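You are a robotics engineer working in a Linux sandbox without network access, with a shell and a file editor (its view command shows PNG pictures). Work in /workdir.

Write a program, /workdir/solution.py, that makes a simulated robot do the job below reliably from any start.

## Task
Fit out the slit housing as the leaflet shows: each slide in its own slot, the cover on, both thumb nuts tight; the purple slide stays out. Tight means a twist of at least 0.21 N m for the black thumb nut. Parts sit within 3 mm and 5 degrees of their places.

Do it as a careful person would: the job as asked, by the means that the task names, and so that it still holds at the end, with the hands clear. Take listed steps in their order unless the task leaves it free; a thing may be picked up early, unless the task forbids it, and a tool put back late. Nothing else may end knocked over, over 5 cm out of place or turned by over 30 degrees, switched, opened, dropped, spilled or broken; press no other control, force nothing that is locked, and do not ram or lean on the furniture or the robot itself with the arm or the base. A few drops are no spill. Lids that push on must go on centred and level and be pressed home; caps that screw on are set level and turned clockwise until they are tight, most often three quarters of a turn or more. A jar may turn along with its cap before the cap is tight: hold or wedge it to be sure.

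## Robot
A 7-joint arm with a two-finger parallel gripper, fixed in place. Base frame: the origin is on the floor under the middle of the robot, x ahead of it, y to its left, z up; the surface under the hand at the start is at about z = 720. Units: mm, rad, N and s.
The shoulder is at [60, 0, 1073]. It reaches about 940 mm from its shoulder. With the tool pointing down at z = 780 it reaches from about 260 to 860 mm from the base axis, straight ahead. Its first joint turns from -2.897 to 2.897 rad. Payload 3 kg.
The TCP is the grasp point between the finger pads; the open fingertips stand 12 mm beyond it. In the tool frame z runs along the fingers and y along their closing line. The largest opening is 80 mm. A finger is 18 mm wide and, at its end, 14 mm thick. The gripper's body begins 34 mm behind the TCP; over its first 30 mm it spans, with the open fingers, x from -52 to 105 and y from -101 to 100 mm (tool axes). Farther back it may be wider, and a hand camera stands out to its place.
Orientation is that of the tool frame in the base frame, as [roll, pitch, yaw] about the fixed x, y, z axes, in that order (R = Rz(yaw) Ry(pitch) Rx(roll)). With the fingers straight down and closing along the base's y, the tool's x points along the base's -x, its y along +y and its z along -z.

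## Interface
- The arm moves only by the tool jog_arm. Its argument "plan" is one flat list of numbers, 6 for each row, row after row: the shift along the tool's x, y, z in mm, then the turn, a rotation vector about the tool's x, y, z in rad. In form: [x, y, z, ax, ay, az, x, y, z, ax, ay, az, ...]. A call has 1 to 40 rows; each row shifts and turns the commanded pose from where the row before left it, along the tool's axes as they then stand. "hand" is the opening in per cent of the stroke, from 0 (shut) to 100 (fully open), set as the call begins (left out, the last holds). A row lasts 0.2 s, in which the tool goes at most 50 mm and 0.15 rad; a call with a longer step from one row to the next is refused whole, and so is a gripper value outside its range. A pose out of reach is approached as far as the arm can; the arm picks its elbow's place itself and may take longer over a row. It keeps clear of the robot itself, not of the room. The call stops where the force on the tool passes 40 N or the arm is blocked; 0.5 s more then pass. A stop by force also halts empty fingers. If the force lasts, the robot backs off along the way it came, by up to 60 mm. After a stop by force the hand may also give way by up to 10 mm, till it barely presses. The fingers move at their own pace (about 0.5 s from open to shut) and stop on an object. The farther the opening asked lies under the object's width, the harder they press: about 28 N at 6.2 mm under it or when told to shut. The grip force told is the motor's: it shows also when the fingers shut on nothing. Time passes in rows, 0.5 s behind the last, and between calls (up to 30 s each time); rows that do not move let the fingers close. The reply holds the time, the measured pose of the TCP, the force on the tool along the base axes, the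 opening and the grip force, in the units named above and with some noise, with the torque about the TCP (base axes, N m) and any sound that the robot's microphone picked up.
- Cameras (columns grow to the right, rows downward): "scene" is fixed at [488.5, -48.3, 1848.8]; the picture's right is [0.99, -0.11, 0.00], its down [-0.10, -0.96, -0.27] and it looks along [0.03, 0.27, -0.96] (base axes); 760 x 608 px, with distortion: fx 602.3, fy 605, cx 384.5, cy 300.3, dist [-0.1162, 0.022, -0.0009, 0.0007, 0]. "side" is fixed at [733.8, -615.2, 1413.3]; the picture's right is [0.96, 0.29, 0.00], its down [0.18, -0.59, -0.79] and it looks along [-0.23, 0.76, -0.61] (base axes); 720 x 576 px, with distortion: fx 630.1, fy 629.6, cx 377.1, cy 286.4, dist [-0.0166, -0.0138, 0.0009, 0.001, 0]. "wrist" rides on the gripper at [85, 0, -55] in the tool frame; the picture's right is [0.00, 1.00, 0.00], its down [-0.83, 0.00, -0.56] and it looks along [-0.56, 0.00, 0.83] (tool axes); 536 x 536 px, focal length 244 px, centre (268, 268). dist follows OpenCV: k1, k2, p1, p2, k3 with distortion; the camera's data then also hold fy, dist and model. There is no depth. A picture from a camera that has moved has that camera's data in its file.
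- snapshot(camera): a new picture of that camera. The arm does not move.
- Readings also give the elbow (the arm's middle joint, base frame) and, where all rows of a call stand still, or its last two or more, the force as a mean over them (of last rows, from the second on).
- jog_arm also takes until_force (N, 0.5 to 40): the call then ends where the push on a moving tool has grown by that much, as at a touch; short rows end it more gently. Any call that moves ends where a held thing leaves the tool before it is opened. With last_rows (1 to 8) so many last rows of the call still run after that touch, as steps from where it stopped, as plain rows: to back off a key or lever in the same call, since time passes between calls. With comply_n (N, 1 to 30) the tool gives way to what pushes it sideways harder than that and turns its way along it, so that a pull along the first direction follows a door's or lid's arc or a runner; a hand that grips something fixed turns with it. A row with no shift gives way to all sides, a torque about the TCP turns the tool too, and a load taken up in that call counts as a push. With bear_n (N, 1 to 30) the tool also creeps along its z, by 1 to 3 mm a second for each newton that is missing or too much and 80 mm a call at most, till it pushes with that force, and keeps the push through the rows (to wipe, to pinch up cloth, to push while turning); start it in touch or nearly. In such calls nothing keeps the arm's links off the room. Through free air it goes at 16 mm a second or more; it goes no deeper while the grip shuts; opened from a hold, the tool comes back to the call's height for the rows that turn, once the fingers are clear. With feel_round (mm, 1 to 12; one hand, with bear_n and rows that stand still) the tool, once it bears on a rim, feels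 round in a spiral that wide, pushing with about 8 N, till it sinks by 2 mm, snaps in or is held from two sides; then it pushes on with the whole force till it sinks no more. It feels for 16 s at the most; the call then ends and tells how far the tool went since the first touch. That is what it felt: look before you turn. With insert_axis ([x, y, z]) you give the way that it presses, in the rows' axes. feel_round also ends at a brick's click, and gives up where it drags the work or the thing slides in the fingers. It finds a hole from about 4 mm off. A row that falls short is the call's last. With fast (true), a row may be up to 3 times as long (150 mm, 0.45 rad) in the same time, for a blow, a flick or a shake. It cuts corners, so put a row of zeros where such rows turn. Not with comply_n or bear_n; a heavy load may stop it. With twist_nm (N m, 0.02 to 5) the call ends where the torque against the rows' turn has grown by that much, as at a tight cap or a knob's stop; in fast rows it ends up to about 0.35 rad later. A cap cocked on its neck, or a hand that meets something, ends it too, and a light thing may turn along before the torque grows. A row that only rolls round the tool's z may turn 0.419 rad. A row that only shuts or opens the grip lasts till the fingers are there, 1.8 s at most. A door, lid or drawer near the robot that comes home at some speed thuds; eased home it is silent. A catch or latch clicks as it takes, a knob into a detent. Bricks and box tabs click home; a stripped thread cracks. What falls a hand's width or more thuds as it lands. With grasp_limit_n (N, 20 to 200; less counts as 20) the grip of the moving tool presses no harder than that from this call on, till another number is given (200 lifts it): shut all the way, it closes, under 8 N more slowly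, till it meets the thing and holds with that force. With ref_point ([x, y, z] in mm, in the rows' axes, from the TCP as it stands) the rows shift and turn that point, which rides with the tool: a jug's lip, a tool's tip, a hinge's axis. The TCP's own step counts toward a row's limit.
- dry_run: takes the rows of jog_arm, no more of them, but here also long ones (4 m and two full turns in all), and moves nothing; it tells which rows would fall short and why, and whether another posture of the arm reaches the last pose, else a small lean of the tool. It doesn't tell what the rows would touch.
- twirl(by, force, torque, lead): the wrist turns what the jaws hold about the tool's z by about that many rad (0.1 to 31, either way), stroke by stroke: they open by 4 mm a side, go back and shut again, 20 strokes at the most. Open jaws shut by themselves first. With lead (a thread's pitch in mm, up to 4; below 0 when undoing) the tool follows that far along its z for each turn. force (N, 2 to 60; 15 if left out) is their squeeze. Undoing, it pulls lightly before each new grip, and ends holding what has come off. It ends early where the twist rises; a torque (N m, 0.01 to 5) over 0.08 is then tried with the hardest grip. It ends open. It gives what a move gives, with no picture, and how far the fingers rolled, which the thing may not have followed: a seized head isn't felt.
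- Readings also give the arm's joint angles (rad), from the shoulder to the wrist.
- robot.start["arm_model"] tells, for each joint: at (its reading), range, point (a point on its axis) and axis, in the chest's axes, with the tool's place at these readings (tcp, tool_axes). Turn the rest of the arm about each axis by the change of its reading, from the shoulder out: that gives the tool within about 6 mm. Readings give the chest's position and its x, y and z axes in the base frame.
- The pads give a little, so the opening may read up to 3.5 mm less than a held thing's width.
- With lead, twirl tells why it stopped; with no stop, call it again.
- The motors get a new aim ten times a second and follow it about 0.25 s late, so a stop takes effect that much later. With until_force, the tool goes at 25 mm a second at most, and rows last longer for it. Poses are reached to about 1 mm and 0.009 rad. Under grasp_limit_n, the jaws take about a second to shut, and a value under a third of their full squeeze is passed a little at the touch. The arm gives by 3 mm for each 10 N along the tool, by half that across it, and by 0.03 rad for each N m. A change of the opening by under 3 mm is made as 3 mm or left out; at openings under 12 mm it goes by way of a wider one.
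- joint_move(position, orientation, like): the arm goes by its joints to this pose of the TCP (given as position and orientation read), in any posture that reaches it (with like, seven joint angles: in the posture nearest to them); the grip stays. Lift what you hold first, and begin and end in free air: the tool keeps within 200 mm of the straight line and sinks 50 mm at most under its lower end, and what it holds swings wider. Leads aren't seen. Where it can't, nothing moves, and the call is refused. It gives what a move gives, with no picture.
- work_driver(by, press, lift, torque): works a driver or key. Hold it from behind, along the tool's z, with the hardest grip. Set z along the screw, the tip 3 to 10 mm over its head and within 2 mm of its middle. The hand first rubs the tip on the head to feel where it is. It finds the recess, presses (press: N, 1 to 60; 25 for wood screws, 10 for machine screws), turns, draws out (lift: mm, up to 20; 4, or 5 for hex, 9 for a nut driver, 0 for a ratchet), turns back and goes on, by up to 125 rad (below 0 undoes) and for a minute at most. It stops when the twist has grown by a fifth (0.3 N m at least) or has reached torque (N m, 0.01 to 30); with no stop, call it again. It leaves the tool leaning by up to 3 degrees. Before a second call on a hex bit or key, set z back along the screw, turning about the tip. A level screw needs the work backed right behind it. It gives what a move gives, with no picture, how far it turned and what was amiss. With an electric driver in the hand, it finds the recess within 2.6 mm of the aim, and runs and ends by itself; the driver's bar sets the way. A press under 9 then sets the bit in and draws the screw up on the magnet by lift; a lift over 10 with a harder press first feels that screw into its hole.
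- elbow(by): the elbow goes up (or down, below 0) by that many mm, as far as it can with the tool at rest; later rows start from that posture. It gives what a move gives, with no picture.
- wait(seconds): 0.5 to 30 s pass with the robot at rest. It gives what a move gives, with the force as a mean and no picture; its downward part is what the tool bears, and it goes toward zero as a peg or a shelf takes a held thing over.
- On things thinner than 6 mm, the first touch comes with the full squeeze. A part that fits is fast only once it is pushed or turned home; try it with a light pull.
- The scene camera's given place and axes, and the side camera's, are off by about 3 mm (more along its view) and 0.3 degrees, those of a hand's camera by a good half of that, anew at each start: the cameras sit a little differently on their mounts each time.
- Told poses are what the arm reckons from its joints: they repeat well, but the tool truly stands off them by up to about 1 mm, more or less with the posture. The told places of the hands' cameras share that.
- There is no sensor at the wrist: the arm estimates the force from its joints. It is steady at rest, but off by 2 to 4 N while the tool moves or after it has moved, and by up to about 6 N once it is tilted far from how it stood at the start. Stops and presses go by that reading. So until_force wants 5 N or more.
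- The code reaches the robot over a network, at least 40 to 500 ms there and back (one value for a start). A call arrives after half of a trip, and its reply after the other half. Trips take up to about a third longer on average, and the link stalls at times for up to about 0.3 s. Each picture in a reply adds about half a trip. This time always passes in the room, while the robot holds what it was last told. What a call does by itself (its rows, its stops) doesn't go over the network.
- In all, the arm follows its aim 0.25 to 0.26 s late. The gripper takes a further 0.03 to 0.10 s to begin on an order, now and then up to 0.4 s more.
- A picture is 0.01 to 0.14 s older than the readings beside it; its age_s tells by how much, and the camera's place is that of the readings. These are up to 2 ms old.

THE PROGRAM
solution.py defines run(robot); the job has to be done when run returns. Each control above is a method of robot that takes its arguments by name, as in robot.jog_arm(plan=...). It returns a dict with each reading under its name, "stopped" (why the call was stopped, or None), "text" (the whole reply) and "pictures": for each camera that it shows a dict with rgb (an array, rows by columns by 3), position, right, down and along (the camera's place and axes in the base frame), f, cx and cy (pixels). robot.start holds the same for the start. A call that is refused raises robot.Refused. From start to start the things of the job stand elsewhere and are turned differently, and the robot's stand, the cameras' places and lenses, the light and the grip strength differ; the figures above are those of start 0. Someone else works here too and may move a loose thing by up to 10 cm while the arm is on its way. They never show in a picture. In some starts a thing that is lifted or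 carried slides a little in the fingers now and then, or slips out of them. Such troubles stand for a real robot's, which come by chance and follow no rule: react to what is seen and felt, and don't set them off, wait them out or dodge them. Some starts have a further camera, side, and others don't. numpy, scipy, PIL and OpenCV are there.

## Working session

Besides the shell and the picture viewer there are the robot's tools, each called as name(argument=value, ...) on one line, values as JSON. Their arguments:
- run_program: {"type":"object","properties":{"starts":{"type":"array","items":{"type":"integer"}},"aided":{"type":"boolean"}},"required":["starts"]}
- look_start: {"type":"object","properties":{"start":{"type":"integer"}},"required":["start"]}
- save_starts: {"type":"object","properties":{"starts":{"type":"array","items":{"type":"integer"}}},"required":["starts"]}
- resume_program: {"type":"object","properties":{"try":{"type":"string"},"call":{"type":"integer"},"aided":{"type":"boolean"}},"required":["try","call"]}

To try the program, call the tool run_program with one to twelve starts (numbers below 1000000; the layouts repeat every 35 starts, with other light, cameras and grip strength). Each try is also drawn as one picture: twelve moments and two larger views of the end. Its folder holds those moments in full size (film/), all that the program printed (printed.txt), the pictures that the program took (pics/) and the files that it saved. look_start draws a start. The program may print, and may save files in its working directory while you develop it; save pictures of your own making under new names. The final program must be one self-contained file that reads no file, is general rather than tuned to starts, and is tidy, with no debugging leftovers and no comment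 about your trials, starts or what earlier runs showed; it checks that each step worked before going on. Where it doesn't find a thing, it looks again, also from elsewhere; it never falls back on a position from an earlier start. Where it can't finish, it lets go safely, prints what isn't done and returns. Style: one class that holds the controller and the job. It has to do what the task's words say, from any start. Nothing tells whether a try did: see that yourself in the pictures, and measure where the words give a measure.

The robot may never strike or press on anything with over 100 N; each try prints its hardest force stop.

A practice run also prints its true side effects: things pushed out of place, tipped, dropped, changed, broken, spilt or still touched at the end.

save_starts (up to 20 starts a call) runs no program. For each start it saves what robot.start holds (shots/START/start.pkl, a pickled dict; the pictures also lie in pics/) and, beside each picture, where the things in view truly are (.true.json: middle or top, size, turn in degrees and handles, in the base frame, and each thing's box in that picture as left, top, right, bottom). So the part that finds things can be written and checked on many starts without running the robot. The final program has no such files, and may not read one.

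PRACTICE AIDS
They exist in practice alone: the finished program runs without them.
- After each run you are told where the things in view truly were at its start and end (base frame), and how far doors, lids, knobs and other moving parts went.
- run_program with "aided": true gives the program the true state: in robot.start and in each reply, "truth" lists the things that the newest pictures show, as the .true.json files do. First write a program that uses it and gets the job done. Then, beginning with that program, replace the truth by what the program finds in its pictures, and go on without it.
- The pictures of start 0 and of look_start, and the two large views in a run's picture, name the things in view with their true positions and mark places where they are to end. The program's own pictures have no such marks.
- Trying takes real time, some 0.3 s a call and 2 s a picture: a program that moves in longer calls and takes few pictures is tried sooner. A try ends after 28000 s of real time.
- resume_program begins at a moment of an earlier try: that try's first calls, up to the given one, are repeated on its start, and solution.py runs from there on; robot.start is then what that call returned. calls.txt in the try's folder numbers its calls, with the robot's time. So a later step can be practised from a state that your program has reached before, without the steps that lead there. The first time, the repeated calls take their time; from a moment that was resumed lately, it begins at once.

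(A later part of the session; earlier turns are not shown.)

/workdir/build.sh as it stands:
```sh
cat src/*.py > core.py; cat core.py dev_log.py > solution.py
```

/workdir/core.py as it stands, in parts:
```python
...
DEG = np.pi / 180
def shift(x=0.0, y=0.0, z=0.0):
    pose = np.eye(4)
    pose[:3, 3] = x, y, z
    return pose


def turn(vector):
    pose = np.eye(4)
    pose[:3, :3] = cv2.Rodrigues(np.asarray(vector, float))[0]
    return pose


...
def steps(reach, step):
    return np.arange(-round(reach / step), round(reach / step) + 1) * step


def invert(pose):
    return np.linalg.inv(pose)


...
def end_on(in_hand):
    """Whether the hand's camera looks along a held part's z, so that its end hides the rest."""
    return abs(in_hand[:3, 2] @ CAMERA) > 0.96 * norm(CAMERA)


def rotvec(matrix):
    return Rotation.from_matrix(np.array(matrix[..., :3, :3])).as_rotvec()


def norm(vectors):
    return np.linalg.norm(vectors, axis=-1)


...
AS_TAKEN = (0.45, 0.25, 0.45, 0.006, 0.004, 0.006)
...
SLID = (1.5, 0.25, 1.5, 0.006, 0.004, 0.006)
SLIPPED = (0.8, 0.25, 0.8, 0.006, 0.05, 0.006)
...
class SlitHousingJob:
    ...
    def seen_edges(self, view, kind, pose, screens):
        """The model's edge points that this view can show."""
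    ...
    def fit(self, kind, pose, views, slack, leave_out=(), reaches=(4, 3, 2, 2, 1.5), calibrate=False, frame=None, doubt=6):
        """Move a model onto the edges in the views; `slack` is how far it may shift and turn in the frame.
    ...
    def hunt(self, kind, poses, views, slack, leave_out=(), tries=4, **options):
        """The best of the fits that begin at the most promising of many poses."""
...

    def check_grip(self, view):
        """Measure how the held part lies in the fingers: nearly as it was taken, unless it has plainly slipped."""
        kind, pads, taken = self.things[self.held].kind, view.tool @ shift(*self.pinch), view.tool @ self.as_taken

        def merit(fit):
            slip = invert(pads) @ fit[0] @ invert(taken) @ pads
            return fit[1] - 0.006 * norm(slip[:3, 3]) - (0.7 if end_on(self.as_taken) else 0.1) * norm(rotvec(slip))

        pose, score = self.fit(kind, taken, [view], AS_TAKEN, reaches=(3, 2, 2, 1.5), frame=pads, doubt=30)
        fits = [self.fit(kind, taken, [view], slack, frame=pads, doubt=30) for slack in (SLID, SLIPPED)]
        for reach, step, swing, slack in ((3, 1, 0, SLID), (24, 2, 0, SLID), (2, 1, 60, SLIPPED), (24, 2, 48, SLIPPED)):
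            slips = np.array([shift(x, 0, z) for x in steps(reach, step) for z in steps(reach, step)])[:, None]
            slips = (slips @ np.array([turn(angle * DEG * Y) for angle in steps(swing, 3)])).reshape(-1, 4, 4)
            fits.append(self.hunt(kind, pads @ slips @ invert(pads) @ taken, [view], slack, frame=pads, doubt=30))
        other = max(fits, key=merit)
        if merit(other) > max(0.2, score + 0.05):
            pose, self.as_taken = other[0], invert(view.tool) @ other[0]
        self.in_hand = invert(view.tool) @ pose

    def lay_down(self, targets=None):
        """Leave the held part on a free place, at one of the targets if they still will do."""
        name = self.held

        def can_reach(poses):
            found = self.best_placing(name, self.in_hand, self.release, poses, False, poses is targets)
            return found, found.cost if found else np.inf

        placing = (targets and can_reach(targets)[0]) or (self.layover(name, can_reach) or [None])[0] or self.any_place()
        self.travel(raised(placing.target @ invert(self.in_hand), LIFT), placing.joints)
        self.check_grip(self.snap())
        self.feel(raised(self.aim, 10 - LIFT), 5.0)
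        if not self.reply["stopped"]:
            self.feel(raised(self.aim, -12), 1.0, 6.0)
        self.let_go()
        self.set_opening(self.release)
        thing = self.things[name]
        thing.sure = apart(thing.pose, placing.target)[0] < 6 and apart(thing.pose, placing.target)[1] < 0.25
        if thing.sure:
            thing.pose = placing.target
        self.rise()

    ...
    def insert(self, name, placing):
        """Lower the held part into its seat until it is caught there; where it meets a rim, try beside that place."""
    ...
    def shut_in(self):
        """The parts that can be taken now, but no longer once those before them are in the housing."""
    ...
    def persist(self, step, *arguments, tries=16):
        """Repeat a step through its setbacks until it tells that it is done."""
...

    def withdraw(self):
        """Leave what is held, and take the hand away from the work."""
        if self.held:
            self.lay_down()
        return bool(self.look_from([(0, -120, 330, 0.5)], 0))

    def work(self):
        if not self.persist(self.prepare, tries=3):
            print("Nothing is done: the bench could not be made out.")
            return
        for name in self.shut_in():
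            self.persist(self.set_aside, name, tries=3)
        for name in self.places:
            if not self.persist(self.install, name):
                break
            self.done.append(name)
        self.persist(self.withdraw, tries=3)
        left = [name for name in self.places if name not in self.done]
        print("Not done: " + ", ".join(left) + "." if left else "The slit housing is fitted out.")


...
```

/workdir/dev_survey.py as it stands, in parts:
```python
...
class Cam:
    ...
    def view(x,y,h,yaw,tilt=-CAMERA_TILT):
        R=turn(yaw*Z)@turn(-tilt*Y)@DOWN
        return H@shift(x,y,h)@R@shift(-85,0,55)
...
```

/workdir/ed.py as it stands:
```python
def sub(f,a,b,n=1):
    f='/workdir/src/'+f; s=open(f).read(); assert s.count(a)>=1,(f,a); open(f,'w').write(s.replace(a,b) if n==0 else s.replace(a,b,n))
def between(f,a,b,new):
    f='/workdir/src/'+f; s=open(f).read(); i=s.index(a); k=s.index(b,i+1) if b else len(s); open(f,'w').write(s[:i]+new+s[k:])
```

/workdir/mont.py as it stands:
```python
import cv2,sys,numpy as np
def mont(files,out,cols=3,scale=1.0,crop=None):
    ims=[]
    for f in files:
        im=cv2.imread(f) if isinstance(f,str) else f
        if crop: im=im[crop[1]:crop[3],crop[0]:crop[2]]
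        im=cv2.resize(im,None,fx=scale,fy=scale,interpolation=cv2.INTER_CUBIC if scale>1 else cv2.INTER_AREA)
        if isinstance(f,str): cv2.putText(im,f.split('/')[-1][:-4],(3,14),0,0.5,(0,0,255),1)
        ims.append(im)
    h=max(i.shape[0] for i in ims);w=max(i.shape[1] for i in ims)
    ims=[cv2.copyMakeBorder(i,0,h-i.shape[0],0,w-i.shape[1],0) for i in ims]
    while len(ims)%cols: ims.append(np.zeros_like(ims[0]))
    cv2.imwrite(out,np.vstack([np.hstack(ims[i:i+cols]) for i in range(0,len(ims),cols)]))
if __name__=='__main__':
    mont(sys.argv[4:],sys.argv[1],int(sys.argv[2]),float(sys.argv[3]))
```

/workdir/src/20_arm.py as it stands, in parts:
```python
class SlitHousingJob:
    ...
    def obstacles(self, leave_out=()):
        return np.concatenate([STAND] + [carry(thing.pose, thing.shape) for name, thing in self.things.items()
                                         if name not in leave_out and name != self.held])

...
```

```bash
cd /workdir && cat t23.py t24.py; ls v | head -50; cat s.py; cat off.py
```

```text
# for each picture of a held part: the fit as taken and the best other fit, with their true errors at the foot
from off import *
import sys
def true_err(j,s,P):
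    c=[t for t in s['truth'] or [] if j.held.split()[-1] in t['name'] and 'rest' not in t['name']]
    if not c: return None
    t=min(c,key=lambda t:norm(P[:3,3]-t['centre'])); R=turn(t['yaw']*DEG*Z)@turn(t['tilt']*DEG*Y); H=t['size'][2]
    mid=place(P,[0,0,H/2]); tilt=np.degrees(np.arccos(P[2,2].clip(-1,1)))
    return norm(mid-t['centre']),abs(tilt-abs(t['tilt']))
out=[]
for r in sys.argv[1:]:
    S=loadall(rundir(r)+'/states.pkl'); keep=None
    for s in S:
        if not s['state']['held']: keep=None; continue
        j,v=restore(r,s['call'])
        if s['tag'].startswith('pick') or keep is None: keep=j.as_taken
        if j.slant: continue
        k=j.things[j.held].kind; pads=v.tool@shift(*j.pinch); taken=v.tool@keep
        def info(P):
            n=sum(len(j.seen_edges(v,k,P,j.obstacles(['bench']))) for _ in [0]); sc=j.fit(k,P,[v],(1e-3,)*3+(1e-5,)*3,reaches=(1.5,),doubt=0.01)[1]
            D=invert(pads)@P@invert(taken)@pads
            return dict(n=n,share=sc,t=norm(D[:3,3]),rot=norm(rotvec(D)),err=true_err(j,s,P),foot=norm((P-taken)[:3,3]))
        fits=[j.fit(k,taken,[v],AS_TAKEN,reaches=(3,2,2,1.5),frame=pads,doubt=30)]+[j.fit(k,taken,[v],sl,frame=pads,doubt=30) for sl in (SLID,SLIPPED)]
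        for reach,step,swing,sl in ((3,1,0,SLID),(24,2,0,SLID),(2,1,60,SLIPPED),(24,2,48,SLIPPED)):
            slips=np.array([shift(x,0,z) for x in steps(reach,step) for z in steps(reach,step)])[:,None]
            slips=(slips@np.array([turn(a*DEG*Y) for a in steps(swing,3)])).reshape(-1,4,4)
            fits.append(j.hunt(k,pads@slips@invert(pads)@taken,[v],sl,frame=pads,doubt=30))
        out.append(dict(run=r,call=s['call'],name=j.held,end=end_on(keep),tag=s['tag'][:6],z=v.tool[2,3],fits=[info(f[0]) for f in fits]))
pickle.dump(out,open(f'v/grips_{sys.argv[1]}.pkl','wb'))
import pickle,glob,numpy as np
D=[d for f in glob.glob('v/grips_*.pkl') for d in pickle.load(open(f,'rb'))]; print(len(D))
sc=lambda f,k:f['share']*f['n']/(f['n']+k)
for d in D:
    b=d['fits'][0]; a=max(d['fits'][1:],key=lambda f:sc(f,18)-.006*f['t']-.1*f['rot'])
    if b['err'] is None: continue
    bad=b['err'][0]>2.2 or b['err'][1]>3.5
    if bad or (sc(a,18)>sc(b,18)+.07 and a['foot']>2):
        print('TRUE ' if bad else 'false',d['run'][-2:],d['call'],d['name'][-6:],'E'*int(d['end']),d['tag'][:3],'base n%d %.2f e%.1f/%.0f'%(b['n'],b['share'],*b['err']),'| alt n%d %.2f t%.0f r%.0f e%.1f/%.0f'%(a['n'],a['share'],a['t'],a['rot']*57,*a['err']))
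ok=[d['fits'][0] for d in D if d['fits'][0]['err'] and d['fits'][0]['err'][0]<1.6 and d['fits'][0]['err'][1]<2.5 and d['fits'][0]['n']>10]
print(len(ok),np.percentile([f['share'] for f in ok],[1,5,10,25,50]).round(2))
a.png
b.png
bench0.pkl
bench1.pkl
bench10.pkl
bench11.pkl
bench12.pkl
bench13.pkl
bench14.pkl
bench15.pkl
bench16.pkl
bench17.pkl
bench18.pkl
bench19.pkl
bench2.pkl
bench20.pkl
bench21.pkl
bench22.pkl
bench23.pkl
bench24.pkl
bench25.pkl
bench26.pkl
bench27.pkl
bench28.pkl
bench29.pkl
bench3.pkl
bench30.pkl
bench31.pkl
bench32.pkl
bench33.pkl
bench34.pkl
bench4.pkl
bench5.pkl
bench6.pkl
bench7.pkl
bench8.pkl
bench9.pkl
cas.pkl
goal.pkl
grips_027_start14.pkl
grips_027_start17.pkl
o1.txt
o2.txt
scene_0.png
scene_12.png
scene_18.png
scene_24.png
scene_30.png
scene_6.png
side_0.png
# compact summary of runs
import sys,glob,re
for a in sys.argv[1:]:
  for d in sorted(glob.glob(f'runs/{a}*'),key=lambda d:(d[:8],int(d.split('start')[1]))):
    L=open(d+'/dev.txt').read().split('\n'); o=[]; tries=0; seen=False
    for l in L:
        m=re.match(r'\[(\d+)\]\s+(.*)',l)
        if not m:
            if 'Error' in l: o.append(l)
            continue
        c,t=m.groups(); w=t.split()
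        if w[0]=='order': seen=True
        if w[0]=='leaflet' and abs(float(w[2].split(',')[1])-97)>4: o.append('leaflet'+w[2]+w[3])
        if w[0]=='find' and (float(w[2])<.46): o.append(f'find:{w[1]}={w[2]}@{c}')
        if w[0]=='PICK': o.append(f'{w[1]}:{w[3]}'+('' if w[5]=='lean0' else 'L'+w[5][4:])+('' if w[-1]=='slant0' or 'slant' not in t else 'S'+w[-1][5:]))
        if w[0]=='INSERT': tries=0; o.append('>'+('' if w[2]=='lean0' else 'e' if w[3] in('cam+0.8','cam+0.7') else 'f'))
        if w[0]=='caught' and w[1]=='False': o.append('x')
        if w[0]=='SITS' and not (w[1][1:]=='nut' and w[3]!='None' and 5.5<float(w[3])<8.5) and (w[3]=='None' or abs(float(w[3]))>1.3 or float(w[2][-4:])<.55): o.append(f'SITS{w[2]},{w[3]}@{c}')
        if w[0]=='laid': o.append('v' if 'True' in t else 'v?')
        if w[0] in('SETBACK','BLOCKER','PRESSED','REFUSED','SOUND'): o.append(f'[{c} {t.replace("SETBACK ","").replace("the ","")[:48]}]')
        if w[0]=='shut' and w[2]!='[]': o.append(t)
        if w[0]=='layover' and int(w[-1][:-1])>20: o.append('slow'+w[-1])
        if w[0]=='twirl': o.append('t%.0f'%float(w[2])+('' if w[6]=='None' else 's' if 'rose' in t else '['+' '.join(w[6:12])+']'))
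        if w[0]=='resists': o.append('R' if w[1]=='True' else 'r')
        if w[0]=='tight' and w[1]=='False': o.append('LOOSE')
        if w[0]=='END': o.append(t)
    print(d[5:],' '.join(o).replace(' >','>').replace(' x','x').replace(' v','v'))
import pickle,glob,json,numpy as np,cv2,importlib
from core import *
from mont import mont
from tr import truth
np.set_printoptions(precision=2,suppress=True,linewidth=170)
class Fake:
    def __init__(s,n): s.start=pickle.load(open(f'shots/{n}/start.pkl','rb'))
def job(run):
    n=int(run.split('start')[1]); d=pickle.load(open(f'runs/{run}/log.pkl','rb'))
    j=SlitHousingJob(Fake(n%35)); j.bench=d['H']; V=[]
    for e in d['log']:
        j.pose=e['pose']; j.width=e['width']; v=j.view_of(e['pic'],True); v.tag=e['tag']; V.append(v)
    return j,V,truth(n%35)
def tpose(t):
    R=turn(t['yaw']*DEG*Z)@turn(t['tilt']*DEG*Y); return shift(*t['centre'])@R@shift(0,0,-t['size'][2]/2)
def overlay(j,v,items,centre=None,r=40,k=6,screens=None):
    if centre is None: x0=y0=0; im=v.image
    else:
        u=j.project(v,np.array([centre]))[0]; x0,y0=int(u[0])-r,int(u[1])-r
        im=cv2.copyMakeBorder(v.image,600,600,600,600,0)[y0+600:y0+600+2*r,x0+600:x0+600+2*r]
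    im=cv2.resize(np.clip(im,0,255).astype(np.uint8)[...,::-1],None,fx=k,fy=k,interpolation=cv2.INTER_CUBIC)
    for kind,pose in items:
        if not len(MODELS[kind].edges): continue
        e=j.seen_edges(v,kind,pose,np.zeros((0,4,4)))
        for u in j.project(v,place(pose,e[:,0])): cv2.circle(im,(int((u[0]-x0+.5)*k),int((u[1]-y0+.5)*k)),1 if k>2 else 0,(255,0,255),-1)
    return im
def relog(run):
    n=int(run.split('start')[1]); d=pickle.load(open(f'runs/{run}/log.pkl','rb'))
    j=SlitHousingJob(Fake(n%35)); j.bench=d['H']; V=[]
    for e in d['log']:
        j.pose=e['pose']; j.width=e['width']; j.mount=e['mount']; v=j.view_of(e['pic'],True); v.tag=e['tag']; v.truth=e['truth']; V.append(v)
    return j,V
def ortho(j,v,F,xr,yr,res,grid=5,gain=1):
    xs=np.arange(xr[0],xr[1],res); ys=np.arange(yr[1],yr[0],-res)
    P=place(F,np.stack([*np.meshgrid(xs,ys),np.zeros((len(ys),len(xs)))],-1))
    im=np.clip(j.sample(v.image,j.project(v,P))*gain,0,255).astype(np.uint8)[...,::-1].copy()
    if grid:
        for x in np.arange(np.ceil(xr[0]/grid)*grid,xr[1],grid):
            u=int(round((x-xr[0])/res)); im[::6,min(u,im.shape[1]-1)]=(0,255,255); cv2.putText(im,'%g'%x,(u,10),0,.35,(0,255,255))
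        for y in np.arange(np.ceil(yr[0]/grid)*grid,yr[1],grid):
            u=int(round((yr[1]-y)/res)); im[min(u,im.shape[0]-1),::6]=(0,255,255); cv2.putText(im,'%g'%y,(0,u),0,.35,(0,255,255))
    return im
def known(r):
    run=sorted(glob.glob(f'runs/009_start{r}')+glob.glob(f'runs/01[5-6]_start{r}'))[-1][5:]
    j,V,T=job(run); j.things,j.bench,j.mount=pickle.load(open(f'v/things{r}.pkl','rb'))
    for v in V: j.balance(v)
    return j,V,T
def loadall(f):
    out=[]; f=open(f,'rb')
    while True:
        try: out.append(pickle.load(f))
        except EOFError: return out
def rundir(r):
    return sorted(glob.glob(f'runs/{r}' if '_' in str(r) else f'runs/*_start{r}'))[-1]
def picture(d,k):
    f=sorted(glob.glob(d+'/pics/*_wrist.png'),key=lambda f:int(f.split('/')[-1].split('_')[0]))[1:][k]; p=json.load(open(f[:-3]+'json')); p['rgb']=cv2.imread(f)[...,::-1].copy(); return p
def restore(r,call=None,marks=False,views=0):
    """job in the state of the last snapshot (or mark) at or before this call; and that view"""
    d=rundir(r); n=int(d.split('start')[1]); j=SlitHousingJob(Fake(n%35)); S=loadall(d+'/states.pkl')
    def view(k):
        j.__dict__.update(pickle.loads(pickle.dumps(S[k]['state']))); v=j.view_of(picture(d,k),True); v.tag=S[k]['tag']; v.call=S[k]['call']; return v
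    V=[view(k) for k in range(len(S)) if 'survey' in S[k]['tag']] if marks else []
    ks=[k for k in range(len(S)) if call is None or S[k]['call']<=call]
    W=[view(k) for k in ks[-max(1,views):]]
    if marks: j.__dict__.update([m for m in loadall(d+'/marks.pkl') if call is None or m['call']<=call][-1]['state'])
    j.views=V
    for v in V: j.balance(v)
    return j,(W if views else W[-1])
def world(n):
    """job whose things stand at the true places of layout n (the housing from the scene picture)"""
    import os
    j=SlitHousingJob(Fake(n)); T=truth(n); f=f'v/bench{n}.pkl'
    if not os.path.exists(f):
        v=j.view_of(j.robot.start['pictures']['scene'],False); j.bench=j.spot_housing(v)[0]
        H=j.hunt('housing',j.bench@spread(steps(15,3),steps(15,3),yaws=steps(3,1)*DEG),[v],ON_TOP,tries=6)[0]
        b=[t for t in T if t['name']=='slide block']
        if b:
            B=tpose(b[0]); B=B@turn(np.pi*Z*(B[:3,0]@H[:3,0]<0)); H=B@shift((invert(B)@H)[0,3],0,0); H[2,3]=720
        pickle.dump(H,open(f,'wb'))
    j.bench=H=pickle.load(open(f,'rb')); j.put('bench','bench',H); j.put('housing','housing',H)
    j.put('leaflet','leaflet',H@shift(30,97,0)); j.put('block','block',H@shift(-305,0,0))
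    for t in T:
        w=t['name'].split(); P=tpose(t)
        if t['name']=='leaflet':
            L=flat(*t['centre'][:2],720,t['yaw']*DEG); j.put('leaflet','leaflet',L@shift(0,-97,0))
        elif t['name']=='slide block': j.put('block','block',P)
        elif t['name']=='slotted cover': j.put('cover','cover',P); j.put('rest','rest',raised(P,-14))
        elif w[-1] in('nut','cassette'): j.put(('second ' if 'first '+w[-1] in j.things else 'first ')+w[-1],w[-1],P)
        elif w[-1]=='slide': j.put(w[0],'slide',P)
    j.places={"first cassette": (POCKETS[0], 0, 16), "second cassette": (POCKETS[1], 0, 16),
              **{name: (x, 0, 16) for name, x in zip(('yellow','green','red','blue','white'), SLOTS)}, "cover": (0, 0, TOP),
              "first nut": (STUDS[0], 0, TOP + 6), "second nut": (STUDS[1], 0, TOP + 6)}
    j.bare=lambda p:(lambda q:(q[...,0]>-500)&(q[...,0]<540)&(q[...,1]>-135)&(q[...,1]<255))(place(invert(H),p))
    return j
```

```bash
cd /workdir && export OMP_NUM_THREADS=1 OPENBLAS_NUM_THREADS=1; python3 t24.py
```

```text
204
false 17 121 ssette  ins base n65 0.60 e1.5/1 | alt n71 0.69 t3 r0 e3.8/1
false 17 200 yellow  ins base n4 0.00 e1.4/1 | alt n12 0.39 t23 r0 e23.1/1
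TRUE  17 458 blue  ins base n46 0.35 e6.1/2 | alt n61 0.73 t7 r4 e1.2/3
TRUE  17 464 blue  ins base n10 0.41 e6.8/2 | alt n24 0.60 t2 r57 e20.7/50
TRUE  17 505 white  ins base n9 0.70 e2.2/0 | alt n8 0.96 t1 r0 e2.3/0
TRUE  17 574 cover  pic base n99 0.46 e3.5/1 | alt n101 0.57 t2 r1 e3.4/1
TRUE  17 579 cover  ins base n96 0.63 e2.7/1 | alt n101 0.73 t2 r1 e1.0/0
TRUE  17 586 cover  ins base n81 0.74 e3.0/1 | alt n82 0.76 t1 r1 e2.2/1
false 18 94 ssette  ins base n44 0.73 e1.7/0 | alt n52 0.82 t0 r4 e1.4/4
TRUE  18 161 yellow E ins base n18 0.79 e2.4/0 | alt n18 0.90 t1 r0 e1.4/0
false 18 176 yellow E ins base n18 0.77 e1.4/0 | alt n51 0.63 t2 r10 e5.7/8
false 18 192 yellow E ins base n18 0.65 e1.2/1 | alt n42 0.73 t2 r10 e5.3/8
false 18 208 yellow E ins base n18 0.73 e0.9/0 | alt n43 0.81 t2 r9 e5.2/8
false 18 216 yellow E ins base n18 0.69 e1.5/1 | alt n38 0.77 t1 r9 e5.2/10
false 18 240 yellow E ins base n18 0.63 e1.8/1 | alt n53 0.52 t2 r10 e6.2/9
false 18 246 yellow E ins base n18 0.73 e1.6/0 | alt n18 0.97 t3 r0 e2.0/0
TRUE  14 46 ssette  pic base n72 0.86 e2.5/0 | alt n72 0.86 t1 r0 e2.7/0
TRUE  14 55 ssette  ins base n50 0.79 e2.3/0 | alt n50 0.85 t0 r3 e2.2/3
TRUE  14 167 yellow  ins base n49 0.69 e2.3/0 | alt n63 0.76 t2 r2 e3.8/2
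TRUE  14 211 green  lay base n70 0.73 e2.4/0 | alt n70 0.79 t0 r2 e1.9/0
false 14 299 red  ins base n24 0.79 e1.1/1 | alt n43 0.81 t0 r3 e1.3/2
TRUE  14 325 blue  pic base n65 0.73 e2.6/1 | alt n65 0.81 t1 r0 e3.1/1
false 14 345 blue  ins base n5 0.00 e1.2/1 | alt n43 0.54 t22 r0 e21.9/1
false 14 369 white  pic base n47 0.67 e1.6/0 | alt n56 0.80 t2 r6 e1.9/7
false 14 390 white  ins base n15 0.79 e0.8/0 | alt n18 0.88 t3 r7 e1.3/7
TRUE  14 415 cover  pic base n113 0.56 e2.6/0 | alt n113 0.57 t0 r0 e2.6/0
TRUE  15 156 yellow  ins base n3 0.00 e4.1/0 | alt n13 0.30 t1 r53 e23.4/51
TRUE  15 380 white  lay base n62 0.47 e2.3/2 | alt n62 0.64 t0 r5 e1.8/1
TRUE  16 168 yellow  ins base n58 0.46 e6.1/1 | alt n57 0.84 t5 r0 e1.9/1
TRUE  16 175 yellow  ins base n8 0.56 e5.1/1 | alt n48 0.53 t24 r0 e28.8/1
false 16 319 blue  ins base n55 0.66 e1.6/3 | alt n56 0.86 t3 r0 e1.0/2
TRUE  16 326 blue  ins base n7 0.00 e2.2/1 | alt n11 0.92 t3 r30 e9.1/27
false 16 385 white  ins base n3 0.00 e0.4/0 | alt n27 0.38 t30 r0 e29.8/0
TRUE  16 448 cover  ins base n105 0.37 e3.3/5 | alt n123 0.65 t2 r5 e2.5/0
TRUE  16 455 cover  ins base n75 0.37 e3.1/5 | alt n73 0.87 t2 r5 e2.1/0
132 [0.5  0.57 0.61 0.67 0.75]
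```

```bash
cd /workdir && cat src/20_arm.py src/40_plan.py
```

```text
class SlitHousingJob:
    """The robot's controller and the job."""

    def __init__(self, robot):
        self.robot = robot
        self.things = {}
        self.held = None  # the name of the part in the hand
        self.in_hand = self.as_taken = np.eye(4)  # its pose in the tool frame, as last seen and as last known to be
        self.held_width = 0.0
        self.views = []
        self.places = {}  # where each part belongs, in the housing's frame, in the leaflet's order
        self.postures = {}
        self.bench = None
        self.grey = None
        self.mount = np.eye(4)  # the true camera frame in the told one
        self.pinch = np.zeros(3)  # the middle of the pads' touch on it
        self.release = 80.0  # the opening that frees it
        self.slant = 0.0  # at which it was taken
        self.done = []
        self.last_seen = {}
        self.searches = Counter()
        self.failed_grips = []
        self.barred = []  # postures that the robot has refused
        self.note(robot.start)
        self.aim = self.pose
        model = robot.start["arm_model"]
        axes, origin = np.array(robot.start["chest axes"]), np.array(robot.start["chest position"])
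        self.rest = np.array(model["at"])
        self.low, self.high = np.array(model["range"]).T
        self.pivots = np.array(model["point"]) @ axes + origin
        self.axes = np.array(model["axis"]) @ axes
        self.axes /= norm(self.axes)[:, None]
        self.tool = shift(*(np.array(model["tcp"]) @ axes + origin)) @ turn(
            rotvec((np.array(model["tool_axes"]) @ axes).T))

    # ------------------------------------------------------------ kinematics

    def forward(self, joints):
        """Tool poses, joint pivots and joint axes for rows of joint angles."""
        count = len(joints)
        rot, origin = np.tile(np.eye(3), (count, 1, 1)), np.zeros((count, 3))
        pivots, axes = np.zeros((count, 7, 3)), np.zeros((count, 7, 3))
        for i, (pivot, axis) in enumerate(zip(self.pivots, self.axes)):
            pivots[:, i], axes[:, i] = rot @ pivot + origin, rot @ axis
            angle = (joints[:, i] - self.rest[i])[:, None, None]
            cross = np.cross(np.eye(3), axis)
            rot = rot @ (np.eye(3) + np.sin(angle) * cross + (1 - np.cos(angle)) * cross @ cross)
            origin = pivots[:, i] - rot @ pivot
        poses = np.tile(np.eye(4), (count, 1, 1))
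        poses[:, :3, :3], poses[:, :3, 3] = rot, origin
        return poses @ self.tool, pivots, axes

    def solve(self, goals, joints, rounds=45, ease=0.25, facing=True):
        """Joint angles for the goal poses, or for their places alone, from these seeds; also which were reached."""
        joints = np.array(joints, float)
        goals = np.broadcast_to(goals, (len(joints), 4, 4))
        middle, span = (self.high + self.low) / 2, (self.high - self.low) / 2
        for left in range(rounds, -1, -1):
            poses, pivots, axes = self.forward(joints)
            error = np.hstack([(goals[:, :3, 3] - poses[:, :3, 3]) / 300,
                               facing * rotvec(goals[:, :3, :3] @ poses[:, :3, :3].transpose(0, 2, 1))])
            if not left:
                return joints, norm(error) < 0.003
            columns = np.concatenate([np.cross(axes, poses[:, None, :3, 3] - pivots) / 300, facing * axes], 2)
            rows = columns.transpose(0, 2, 1)
            drift = -ease * (left > 8) * ((joints - middle) / span) ** 5
            drift[:, 2] -= 0.2 * ease * (left > 8) * joints[:, 2]
            wanted = error[..., None] - rows @ drift[..., None]
            step = drift + (columns @ np.linalg.solve(rows @ columns + 1e-3 * np.eye(6), wanted))[..., 0]
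            step /= np.maximum(1, abs(step).max(1, keepdims=True) / 0.4)
            joints = np.clip(joints + step, self.low + 0.04, self.high - 0.04)

    def in_reach(self, poses):
        """Whether the stretched arm would be long enough for these poses of the tool."""
        wrist, shoulder = place(invert(self.tool), self.pivots[5]), self.pivots[1] - poses[:, :3, 3]
        local = np.einsum("ni,nij->nj", shoulder, poses[:, :3, :3])
        span = norm(self.pivots[3] - self.pivots[1]) + norm(self.pivots[5] - self.pivots[3])
        return np.hypot(norm(local[:, :2]) - norm(wrist[:2]), local[:, 2] - wrist[2]) < span + 5

    def strain(self, joints):
        """How awkward a posture is: near its joints' ends, stretched, or with the elbow out."""
        room = np.minimum(joints - self.low, self.high - joints)
        return ((np.maximum(0, 0.45 - room) ** 2).sum(-1) * 12 + 0.3 * joints[..., 2] ** 2
                + 0.08 * joints[..., 4] ** 2 + 6 * np.maximum(0, 0.9 - joints[..., 3]) ** 2)

    def posture(self, poses, leave_out=(), seed=None):
        """The best posture at the first pose from which the arm passes through the others."""
        offset = poses[0][:3, 3] - self.pivots[0]
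        bearing = np.arctan2(offset[1], offset[0])
        seeds = [[bearing + swing, 0.4, -swing, 2.0, roll, 0.7, spin] for swing, roll, spin in
                 itertools.product((-0.6, 0, 0.6), (-1.2, 0, 1.2), (-2.6, -0.8, 1.0))]
        first, good = self.solve(poses[0], seeds if seed is None else [seed])
        first = joints = first[good]
        cost = np.zeros(len(first))
        for pose in poses:
            if not len(first):
                return None, np.inf
            after, good = self.solve(pose, joints, 14, 0.1)
            good &= (abs(after - joints).max(1) < 1.2) & (self.link_gaps(after, leave_out) > 5)
            first, joints, cost = first[good], after[good], np.maximum(cost, self.strain(after))[good]
        if not len(first):
            return None, np.inf
        best = np.argmin(cost + 0.02 * abs(first - self.joints).sum(1))
        return first[best], cost[best]

    # ------------------------------------------------------------ clearance

    @staticmethod
    def fingers(opening):
        inner = opening / 2
        return [part for s in (-1, 1) for part in (
            box(-9, 9, s * inner, s * (inner + 14), -12, TIP),
            box(-10, 10, s * (inner + 2), s * (inner + 21), -22, -12),
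            box(-11, 11, s * (inner + 4), s * (inner + 27), -36, -22))]

    def obstacles(self, leave_out=()):
        return np.concatenate([STAND] + [carry(thing.pose, thing.shape) for name, thing in self.things.items()
                                         if name not in leave_out and name != self.held])

    def load(self):
        """The boxes of the held part, in the tool frame."""
        if self.held is None:
            return []
        return list(carry(self.in_hand, self.things[self.held].shape))

    def gaps(self, poses, boxes, leave_out=()):
        """Least gap between the things and these boxes of the tool, at each pose."""
        return box_gaps(carry(np.array(poses), boxes), self.obstacles(leave_out))[:, 0]

    def link_gaps(self, joints, leave_out=()):
        """Least gap between the things and the arm's links, taken as balls; refused postures count as touching."""
        poses, pivots, axes = self.forward(joints)
        shoulder, upper, elbow, wrist = pivots[:, 1], pivots[:, 2], pivots[:, 3], pivots[:, 5]
        balls = [wrist + s * axes[:, 5] for s in (-45, 0, 55)] + [poses[:, :3, 3] - 215 * poses[:, :3, 2]]
        balls += [elbow + s * (wrist - elbow) for s in (0, 0.25, 0.5, 0.75)]
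        balls += [shoulder + s * (upper - shoulder) for s in (0.5, 0.75, 1)]
        radii = np.array([62, 62, 62, 58, 95, 95, 95, 100, 80, 80, 80])
        gaps = (point_gaps(np.stack(balls, 1), self.obstacles(leave_out)) - radii[:, None]).min((1, 2), initial=100)
        for barred in self.barred:
            gaps = np.minimum(gaps, 150 * (abs(joints - barred).max(1) - 0.15))
        return gaps

    # ------------------------------------------------------------ motion

    def note(self, reply):
        self.reply = reply
        self.pose = shift(*reply["position"])
        self.pose[:3, :3] = Rotation.from_euler("xyz", reply["orientation"]).as_matrix()
        self.joints = np.array(reply["joint angles"])
        self.width = reply["width"]
        if reply["stopped"] or "out of reach" in reply["text"]:
            self.aim = self.pose
        if self.held and self.width < self.held_width - 4:
            name = self.let_go()
            raise RuntimeError(f"the {name} slipped out of the fingers")

    def let_go(self):
        """Book the held part as lying where the hand has it, until a look tells better."""
        name, self.held = self.held, None
        self.things[name].pose = self.pose @ self.in_hand
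        self.things[name].sure = self.things[name].seen_close = False
        return name

    def rows(self, goal, pace):
        distance, angle = apart(self.aim, goal)
        count = int(np.clip(np.ceil(max(distance / pace, angle / min(0.12, pace / 100))), 1, 40))
        stations = [blend(self.aim, goal, i / count) for i in range(count + 1)]
        moves = [invert(a) @ b for a, b in zip(stations, stations[1:])]
        return [float(v) for step in moves for v in (*step[:3, 3], *rotvec(step))]

    def line(self, goal, pace=20.0, **options):
        """Move the tool along a straight line; tells why it stopped, if it did."""
        plan = self.rows(goal, pace)
        self.aim = goal
        self.note(self.robot.jog_arm(plan=plan, **options))
        return self.reply["stopped"]

    def feel(self, goal, pace=2.0, force=7.0):
        """Move gently toward the goal until something is met; tells how much of the way is left."""
        return apart(self.pose, goal)[0] if self.line(goal, pace, until_force=force) else 0.0

    def trim(self, goal, pace=5.0):
        """Move gently to the goal and take out what the arm falls short of it; tells whether the way was free."""
        aim = goal
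        for _ in range(4):
            if self.feel(aim, pace, 9.0):
                return False
            distance, angle = apart(self.pose, goal)
            if distance < 0.35 and angle < 0.004:
                break
            aim = goal @ invert(self.pose) @ self.aim
        return True

    def rise(self):
        """Come straight up until the hand and its load are over what stands on the bench."""
        lowest = place(self.pose, corners(self.fingers(self.width) + self.load()))[:, 2].min() - self.bench[2, 3]
        over_housing = point_gaps(self.pose[:3, 3], carry(self.bench, [BODY]))[0] < 60
        height = min(LIFT, LIFT + 20 * over_housing - lowest)
        if height > 8 and self.feel(raised(self.aim, height), 6.0, 18.0) > 15:
            raise RuntimeError("the hand was caught on its way up")

    def set_opening(self, opening, **options):
        self.note(self.robot.jog_arm(plan=[0.0] * 18, hand=float(np.clip(opening / 0.8, 0, 100)), **options))

    def hop(self, pose, joints):
        try:
            reply = self.robot.joint_move(
                position=[float(v) for v in pose[:3, 3]], like=[float(v) for v in joints],
                orientation=[float(v) for v in Rotation.from_matrix(pose[:3, :3]).as_euler("xyz")])
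        except self.robot.Refused:
            self.barred.append(joints)
            self.postures = {}
            raise
        self.aim = pose
        self.note(reply)
        return self.reply["stopped"]

    def detours(self, goal, joints):
        """Rows of postures that may lead to the goal: first the straight and low ones, at last some at random."""
        count = int(max(2, np.ceil(abs(joints - self.joints).max() / 0.55), np.ceil(apart(self.pose, goal)[0] / 170)))
        shares = np.linspace(0, 1, count + 1)[:, None]
        direct = self.joints + shares * (joints - self.joints)
        sides = (0, 0), (0, -90), (0, 90), (-90, 0), (90, 0)
        ways = sorted(itertools.product((0, 25, 50, 90, 150, 240), (0, 60, 130), (0, -1, 1), sides),
                      key=lambda way: way[0] + way[1] * (4 if self.held else 1) + 20 * abs(way[2]) + 80 * any(way[3]))
        for up, back, lag, side in ways:  # with a lag, the tool moves mostly before it turns, or mostly after
            poses, progress = self.forward(direct)[0], np.clip((1 + abs(lag)) * shares - max(0, lag), 0, 1)
            swerve = up * Z - back * self.bench[:3, 1] + np.outer(np.linspace(*side, count + 1), self.bench[:3, 0])
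            poses[:, :3, 3] = self.pose[:3, 3] + progress * (goal - self.pose)[:3, 3] + swerve
            stations = self.solve(poses, direct, 8, facing=False)[0]
            yield stations[1:-1]
            if up or any(side):
                yield stations
        random = np.random.default_rng(len(self.failed_grips))
        for size in np.linspace(0.1, 0.8, 80):
            swerve = size * (random.normal(0, 0.6, 7) - (0, 0.6, 0, 0.4, 0, 0, 0))
            yield np.clip(direct + (0.3 + 0.7 * np.sin(np.pi * shares)) * swerve, self.low + 0.05, self.high - 0.05)

    def route(self, goal, joints):
        """Stations of a free way to the goal pose in the given posture."""
        solids = HAND + self.fingers(self.width) + self.load()
        fixed = np.concatenate([self.obstacles(), carry(self.bench, [CLUTTER]), [ROBOT]])
        for stations in self.detours(goal, joints):
            way = np.vstack([self.joints, stations, joints])
            if abs(np.diff(way, axis=0)).max() > 1.1:
                continue
            fine = np.vstack([np.linspace(a, b, 12) for a, b in zip(way, way[1:])])
            gaps = np.minimum(box_gaps(carry(self.forward(fine)[0], solids), fixed)[:, 0], self.link_gaps(fine))
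            ends = np.minimum(gaps[0] - 2 + np.arange(len(gaps)), gaps[-1] - 2 + np.arange(len(gaps))[::-1])
            if (gaps > np.minimum(15, ends)).all():
                return list(zip([*self.forward(stations)[0], goal], way[1:]))
        return None

    def travel(self, goal, joints=None):
        """Go through free air to the goal pose."""
        if joints is None:
            joints = self.posture([goal])[0]
        stations = None if joints is None else self.route(goal, joints)
        if stations is None:
            raise RuntimeError("there is no free way for the arm")
        for pose, station in stations:
            if self.hop(pose, station):
                raise RuntimeError("a move was stopped: " + self.reply["stopped"])

    # ------------------------------------------------------------ planning

    def grips(self, name, pose, slants=((0, 0),)):
        """The ways to turn the hand to a part that has this pose, the likeliest first.

        At a slant (a skew about the upright and a roll, in degrees) the jaws pinch its corners or square it up.
        """
        kind, found = self.things[name].kind, []
        part, pitches = MODELS[kind], np.arange(0, 360, 5 if len(slants) == 1 else 10) * DEG
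        turns = np.array([turn(pitch * Y) @ turn(flip * Z) for pitch in pitches for flip in (0, np.pi)])
        for spin, (handle, axis, cost), (skew, roll) in itertools.product(part.spins, part.handles, np.array(slants) * DEG):
            order = [(axis + 2) % 3, axis, (axis + 1) % 3]
            face = shift(*handle[:3, 3])
            face[:3, :3] = handle[:3, order]
            square = pose @ turn(spin * DEG * Z)
            centre, along = shift(*(square @ face)[:3, 3]), np.cross((square @ face)[:3, 1], Z)
            if norm(along) < 0.5:
                continue
            at = centre @ turn(skew * Z) @ turn(roll * along / norm(along)) @ invert(centre) @ square
            tools = face @ turns
            for tool in tools[self.in_reach(at @ tools) & ((at @ tools)[:, 2, 2] < -np.cos(56 * DEG))]:
                lean = lean_of(at @ tool)
                failures = sum(np.less(apart(at @ tool, other), (30, 0.4)).all() for other in self.failed_grips)
                poor_sight = (max(0, 55 - abs(place(tool, CAMERA)[2])) / 40 if kind == "cover"
                              else 0.9 * end_on(invert(tool)))
                found.append(SimpleNamespace(
                    lying=square, at=at, face=face, half=handle[3, order], tool=tool, slant=abs(skew) + abs(roll), cost=None,
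                    guess=cost + 0.25 * lean + 0.3 * lean ** 2 + 0.4 * failures + poor_sight + 2 * abs(skew) + 3 * abs(roll)))
        return sorted(found, key=lambda grip: grip.guess)

    def settle(self, name, grip, leave_out=()):
        """Find where the pads sit best on the handle, how wide to open, the arm's posture, and what the grip costs."""
        grip.cost = np.inf
        thing, tool = self.things[name], grip.at @ grip.tool
        closing = tool[:3, 1]
        along = np.cross(closing, Z) / norm(np.cross(closing, Z))
        offsets = np.array([a * along + b * np.cross(along, closing) for a in steps(12, 2) for b in np.arange(-8, 24, 0.75)])
        pads = (PAD @ tool[:3, :3].T + offsets[:, None]) @ (grip.at @ grip.face)[:3, :3]
        touch = np.clip((grip.half - abs(pads)) / 2 + 0.5, 0, 1)[..., ::2].prod(-1)
        enough = 4 * touch.sum(1) > 30
        offsets, touch, area = offsets[enough], touch[enough], 4 * touch[enough].sum(1)
        solids = self.obstacles([name, *leave_out])
        own = carry(grip.at, thing.shape + ([UNDER_LID] if thing.kind == "cover" and grip.half[1] > 20 else []))
        body = box_gaps(carry([tool], HAND), np.concatenate([solids, own]), offsets)[0]
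        if body.max() < 2:
            return
        options = []
        shut = box_gaps(carry([tool], self.fingers(2 * grip.half[1] + 3)), np.concatenate([solids, own]), offsets)[0]
        for play, extra in ((7, 0), (4.5, 0.15), (2.5, 0.5)):
            opening = 2 * (grip.half[1] + play + 9 * grip.slant)
            tips, itself = [box_gaps(carry([tool], self.fingers(opening)), boxes, offsets)[0]
                            for boxes in (solids, carry(grip.lying, thing.shape))]
            cost = extra + 40 / area + 0.5 * np.exp(0.7 - tips) + 0.8 * np.exp((2 - body) / 3) + 0.01 * abs(offsets @ along)
            cost[(np.min([tips, shut, itself], 0) < 0.7) | (body < 2) | (opening > 79)] = np.inf
            options.append((cost.min(), opening, cost.argmin()))
        cost, grip.opening, best = min(options)
        if cost == np.inf:
            return
        tool, grip.pinch = shift(*offsets[best]) @ tool, np.average(PAD, 0, touch[best])
        rises, loose = np.arange(3, LIFT, 4)[:, None] * Z, self.obstacles([name, "housing", "block", "leaflet", *leave_out])
        if (box_gaps(carry([tool], HAND + self.fingers(grip.opening)), solids, rises).min() < 0.7
                or box_gaps(carry([grip.lying], thing.shape), loose, rises[1:]).min() < -2.5):
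            return
        grip.tool = invert(grip.at) @ tool
        grip.joints, strain = self.posture([raised(tool, LIFT), raised(tool, LIFT / 2), tool], [name])
        grip.cost = grip.guess + cost + strain

    def placing(self, name, in_hand, opening, target, seat, lenient=False):
        """How the hand can leave a part at the target: the height at which it lets go, the posture and the cost."""
        part, tool = MODELS[self.things[name].kind], target @ invert(in_hand)
        if lean_of(tool) > ((part.lean if seat else 56) + 10 * lenient) * DEG:
            return None
        if not seat and self.gaps([target], part.shape, [name, "bench"])[0] < 6:
            return None
        heights, solids = np.arange(0, LIFT, 1.0), self.obstacles([name])
        body, tips = [box_gaps(carry([tool], boxes), solids, heights[:, None] * Z)[0]
                      for boxes in (HAND, self.fingers(opening))]
        for margin in (5, 2.5, 0):
            height = heights[(body < margin) | (tips < 0.5 + seat)].max(initial=-1) + 1
            if height <= (part.fall if seat else 2) + 4 * lenient:
                break
        else:
            return None
        key = tuple(np.round(raised(tool, height)[:3] * (30, 30, 30, 0.3)).flat)
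        if key not in self.postures:
            self.postures[key] = self.posture([raised(tool, LIFT), raised(tool, LIFT / 2), raised(tool, height)], [name])
        joints, strain = self.postures[key]
        if joints is None:
            return None
        return SimpleNamespace(target=target, height=height, joints=joints,
                               cost=strain + 0.015 * height + 0.2 * lean_of(tool) + 0.2 * (5 - margin))

    def best_placing(self, name, in_hand, opening, targets, seat, lenient=False):
        found = [self.placing(name, in_hand, opening, target, seat, lenient) for target in targets]
        return min(filter(None, found), key=lambda placing: placing.cost, default=None)

    def plan(self, name, grips, targets=None, seat=True, leave_out=(), enough=6, most=np.inf):
        """The best of the grips with which the part can be taken and, if there are targets, be left at one."""
        limit = (MODELS[self.things[name].kind].lean if seat else 56) * DEG
        best, count = None, 0
        for grip in grips:
            if count >= enough or grip.guess + 0.4 > most:
                break
            if targets is not None and min(lean_of(target @ grip.tool) for target in targets) > limit:
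                continue
            if grip.cost is None:
                self.settle(name, grip, leave_out)
            cost = grip.cost
            if cost < np.inf and targets is not None:
                placing = self.best_placing(name, invert(grip.tool), grip.opening, targets, seat)
                cost += placing.cost if placing else np.inf
            count += cost < np.inf
            if cost < most:
                best, most = grip, cost
        return best, most if best else np.inf

    def seats(self, name):
        """The poses in which a part is in its place."""
        count = 8 if self.things[name].kind == "nut" else 2
        return [self.things["housing"].pose @ flat(*self.places[name], 2 * np.pi * i / count) for i in range(count)]

    def bare(self, points):
        """Whether the survey saw plain bench at these points."""
        seen = np.zeros(points.shape[:-1], bool)
        for view in self.views:
            pixels = self.project(view, points)
            colour = self.sample(view.rgb, pixels)
            seen |= (self.inside(view, pixels) & (abs(colour - 1).max(-1) < 0.17) & (np.ptp(colour, axis=-1) < 0.08)
                     & ~hidden(self.eye(view)[:3, 3], points.reshape(-1, 3), view.hand).reshape(seen.shape))
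        return seen

    def free_spots(self, name):
        """Open places on the bench within easy reach, the best first."""
        points = self.grid(BENCH_AREA, 15, [0]).reshape(-1, 3)
        room = point_gaps(points + 8 * Z, self.obstacles([name, "bench"])).min(1)
        inner, outer = [points[:, None] + radius * np.array(ring(8)) for radius in (36, 80)]
        known = point_gaps(outer, self.obstacles(["bench"])).min(-1) < 15
        reach = norm(points[:, :2] - self.pivots[0, :2])
        brink = 3 * (1 + MODELS[self.things[name].kind].outline) * (place(invert(self.bench), points)[:, 1] < -80)
        cost = (brink + abs(reach - 540) / 150 + 60 / np.clip(room, 1, 120) + norm(points - self.things[name].pose[:3, 3]) / 600
                + 0.7 * (~self.bare(outer) & ~known).sum(1) + 100 * ((room < 48) | ~self.bare(inner).all(1)))
        spots = []
        while len(spots) < 10 and cost.min() < 100:
            spots.append(points[cost.argmin()])
            cost[norm(points - spots[-1]) < 55] = np.inf
        return spots

    def layovers(self, name):
        """Sets of like poses in which a part could be laid down to be taken anew."""
        part = MODELS[self.things[name].kind]
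        spots = self.free_spots(name)
        for rest, spot in itertools.product(part.rests[:2], spots):
            spins = np.arange(0, 360, 30 if part.outline else 180) * DEG
            for yaw in [0] if part.outline and rest[2, 2] > 0.9 else np.arange(0, 180 if rest[2, 2] > 0.9 else 360, 30):
                pose = flat(*spot, yaw_of(self.bench) + yaw * DEG) @ shift(*-place(rest, 25 * Z)[:2]) @ rest
                yield [pose @ turn(spin * Z) for spin in spins]

    def layover(self, name, can_reach):
        """The best layover that `can_reach` prices, and from which the part can go on to its seat."""
        found, spare = [], None
        choices = ((*can_reach(targets), targets) for targets in self.layovers(name))
        for choice, cost, targets in itertools.islice((item for item in choices if item[0] is not None), 40):
            if spare is None and abs(targets[0][2, 2] - self.things[name].pose[2, 2]) > 0.5:
                spare = choice, targets
            grip, onward = self.plan(name, self.grips(name, targets[0]), self.seats(name), enough=2)
            if grip is not None:
                found.append((cost + onward, choice, targets))
                if onward < 1.6 or len(found) == 4:
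                    break
        return min(found, key=lambda item: item[0])[1:] if found else spare
```

```bash
cd /workdir && cat ed.py && cat > /tmp/e.py <<'EOF'
from ed import *
between('60_hand.py','    def check_grip(self, view):','    def lay_down(', '''    def check_grip(self, view):
        """Measure how the held part lies in the fingers: nearly as it was taken, unless it has plainly slipped."""
        kind, pads, taken = self.things[self.held].kind, view.tool @ shift(*self.pinch), view.tool @ self.as_taken
        options = {"frame": pads, "doubt": 30}

        def in_sight(pose):
            return len(self.seen_edges(view, kind, pose, self.obstacles(["bench"])))

        def share(fit):
            return self.fit(kind, fit[0], [view], AS_TAKEN, reaches=(1.5,), frame=pads, doubt=0)[1]

        def merit(fit):
            slip = invert(pads) @ fit[0] @ invert(taken) @ pads
            return fit[1] - 0.006 * norm(slip[:3, 3]) - (0.7 if end_on(self.as_taken) else 0.1) * norm(rotvec(slip))

        if in_sight(taken) < 12:
            return
        best = self.fit(kind, taken, [view], AS_TAKEN, reaches=(3, 2, 2, 1.5), **options)
        if share(best) < 0.6:
            fits = [self.fit(kind, taken, [view], slack, **options) for slack in (SLID, SLIPPED)]
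            for reach, step, swing, slack in ((3, 1, 0, SLID), (24, 2, 0, SLID), (2, 1, 60, SLIPPED), (24, 2, 48, SLIPPED)):
                slips = np.array([shift(x, 0, z) for x in steps(reach, step) for z in steps(reach, step)])[:, None]
                slips = (slips @ np.array([turn(angle * DEG * Y) for angle in steps(swing, 3)])).reshape(-1, 4, 4)
                fits.append(self.hunt(kind, pads @ slips @ invert(pads) @ taken, [view], slack, **options))
            other = max(fits, key=merit)
            if merit(other) > max(0.2, best[1] + 0.04) and share(other) > share(best) + 0.13:
                best, self.as_taken = other, invert(view.tool) @ other[0]
        self.in_hand = invert(view.tool) @ best[0]

''')
sub('20_arm.py','''        self.held_width = 0.0
        self.views = []
''','''        self.held_width = 0.0
        self.pinch = np.zeros(3)  # the middle of the pads' touch on it
        self.release = 80.0  # the opening that frees it
        self.slant = 0.0  # at which it was taken
        self.views = []
''',1)
sub('20_arm.py','''in the told one
        self.pinch = np.zeros(3)  # the middle of the pads' touch on it
        self.release = 80.0  # the opening that frees it
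        self.slant = 0.0  # at which it was taken
''','''in the told one
''',1)
sub('70_job.py','''    def withdraw(self):''','''    def make_room(self):
        for name in self.shut_in():
            self.persist(self.set_aside, name, tries=3)
        return True

    def withdraw(self):''',1)
sub('70_job.py','''        for name in self.shut_in():
            self.persist(self.set_aside, name, tries=3)
        for name in self.places:''','''        self.persist(self.make_room, tries=1)
        for name in self.places:''',1)
EOF
python3 - <<'EOF'
import sys; sys.path.insert(0,'/workdir'); exec(open('/tmp/e.py').read())
EOF
sh build.sh; python3 -c "import core"; grep -n "def lay_down" core.py
```

```text
def sub(f,a,b,n=1):
    f='/workdir/src/'+f; s=open(f).read(); assert s.count(a)>=1,(f,a); open(f,'w').write(s.replace(a,b) if n==0 else s.replace(a,b,n))
def between(f,a,b,new):
    f='/workdir/src/'+f; s=open(f).read(); i=s.index(a); k=s.index(b,i+1) if b else len(s); open(f,'w').write(s[:i]+new+s[k:])
1429:    def lay_down(self, targets=None):
```

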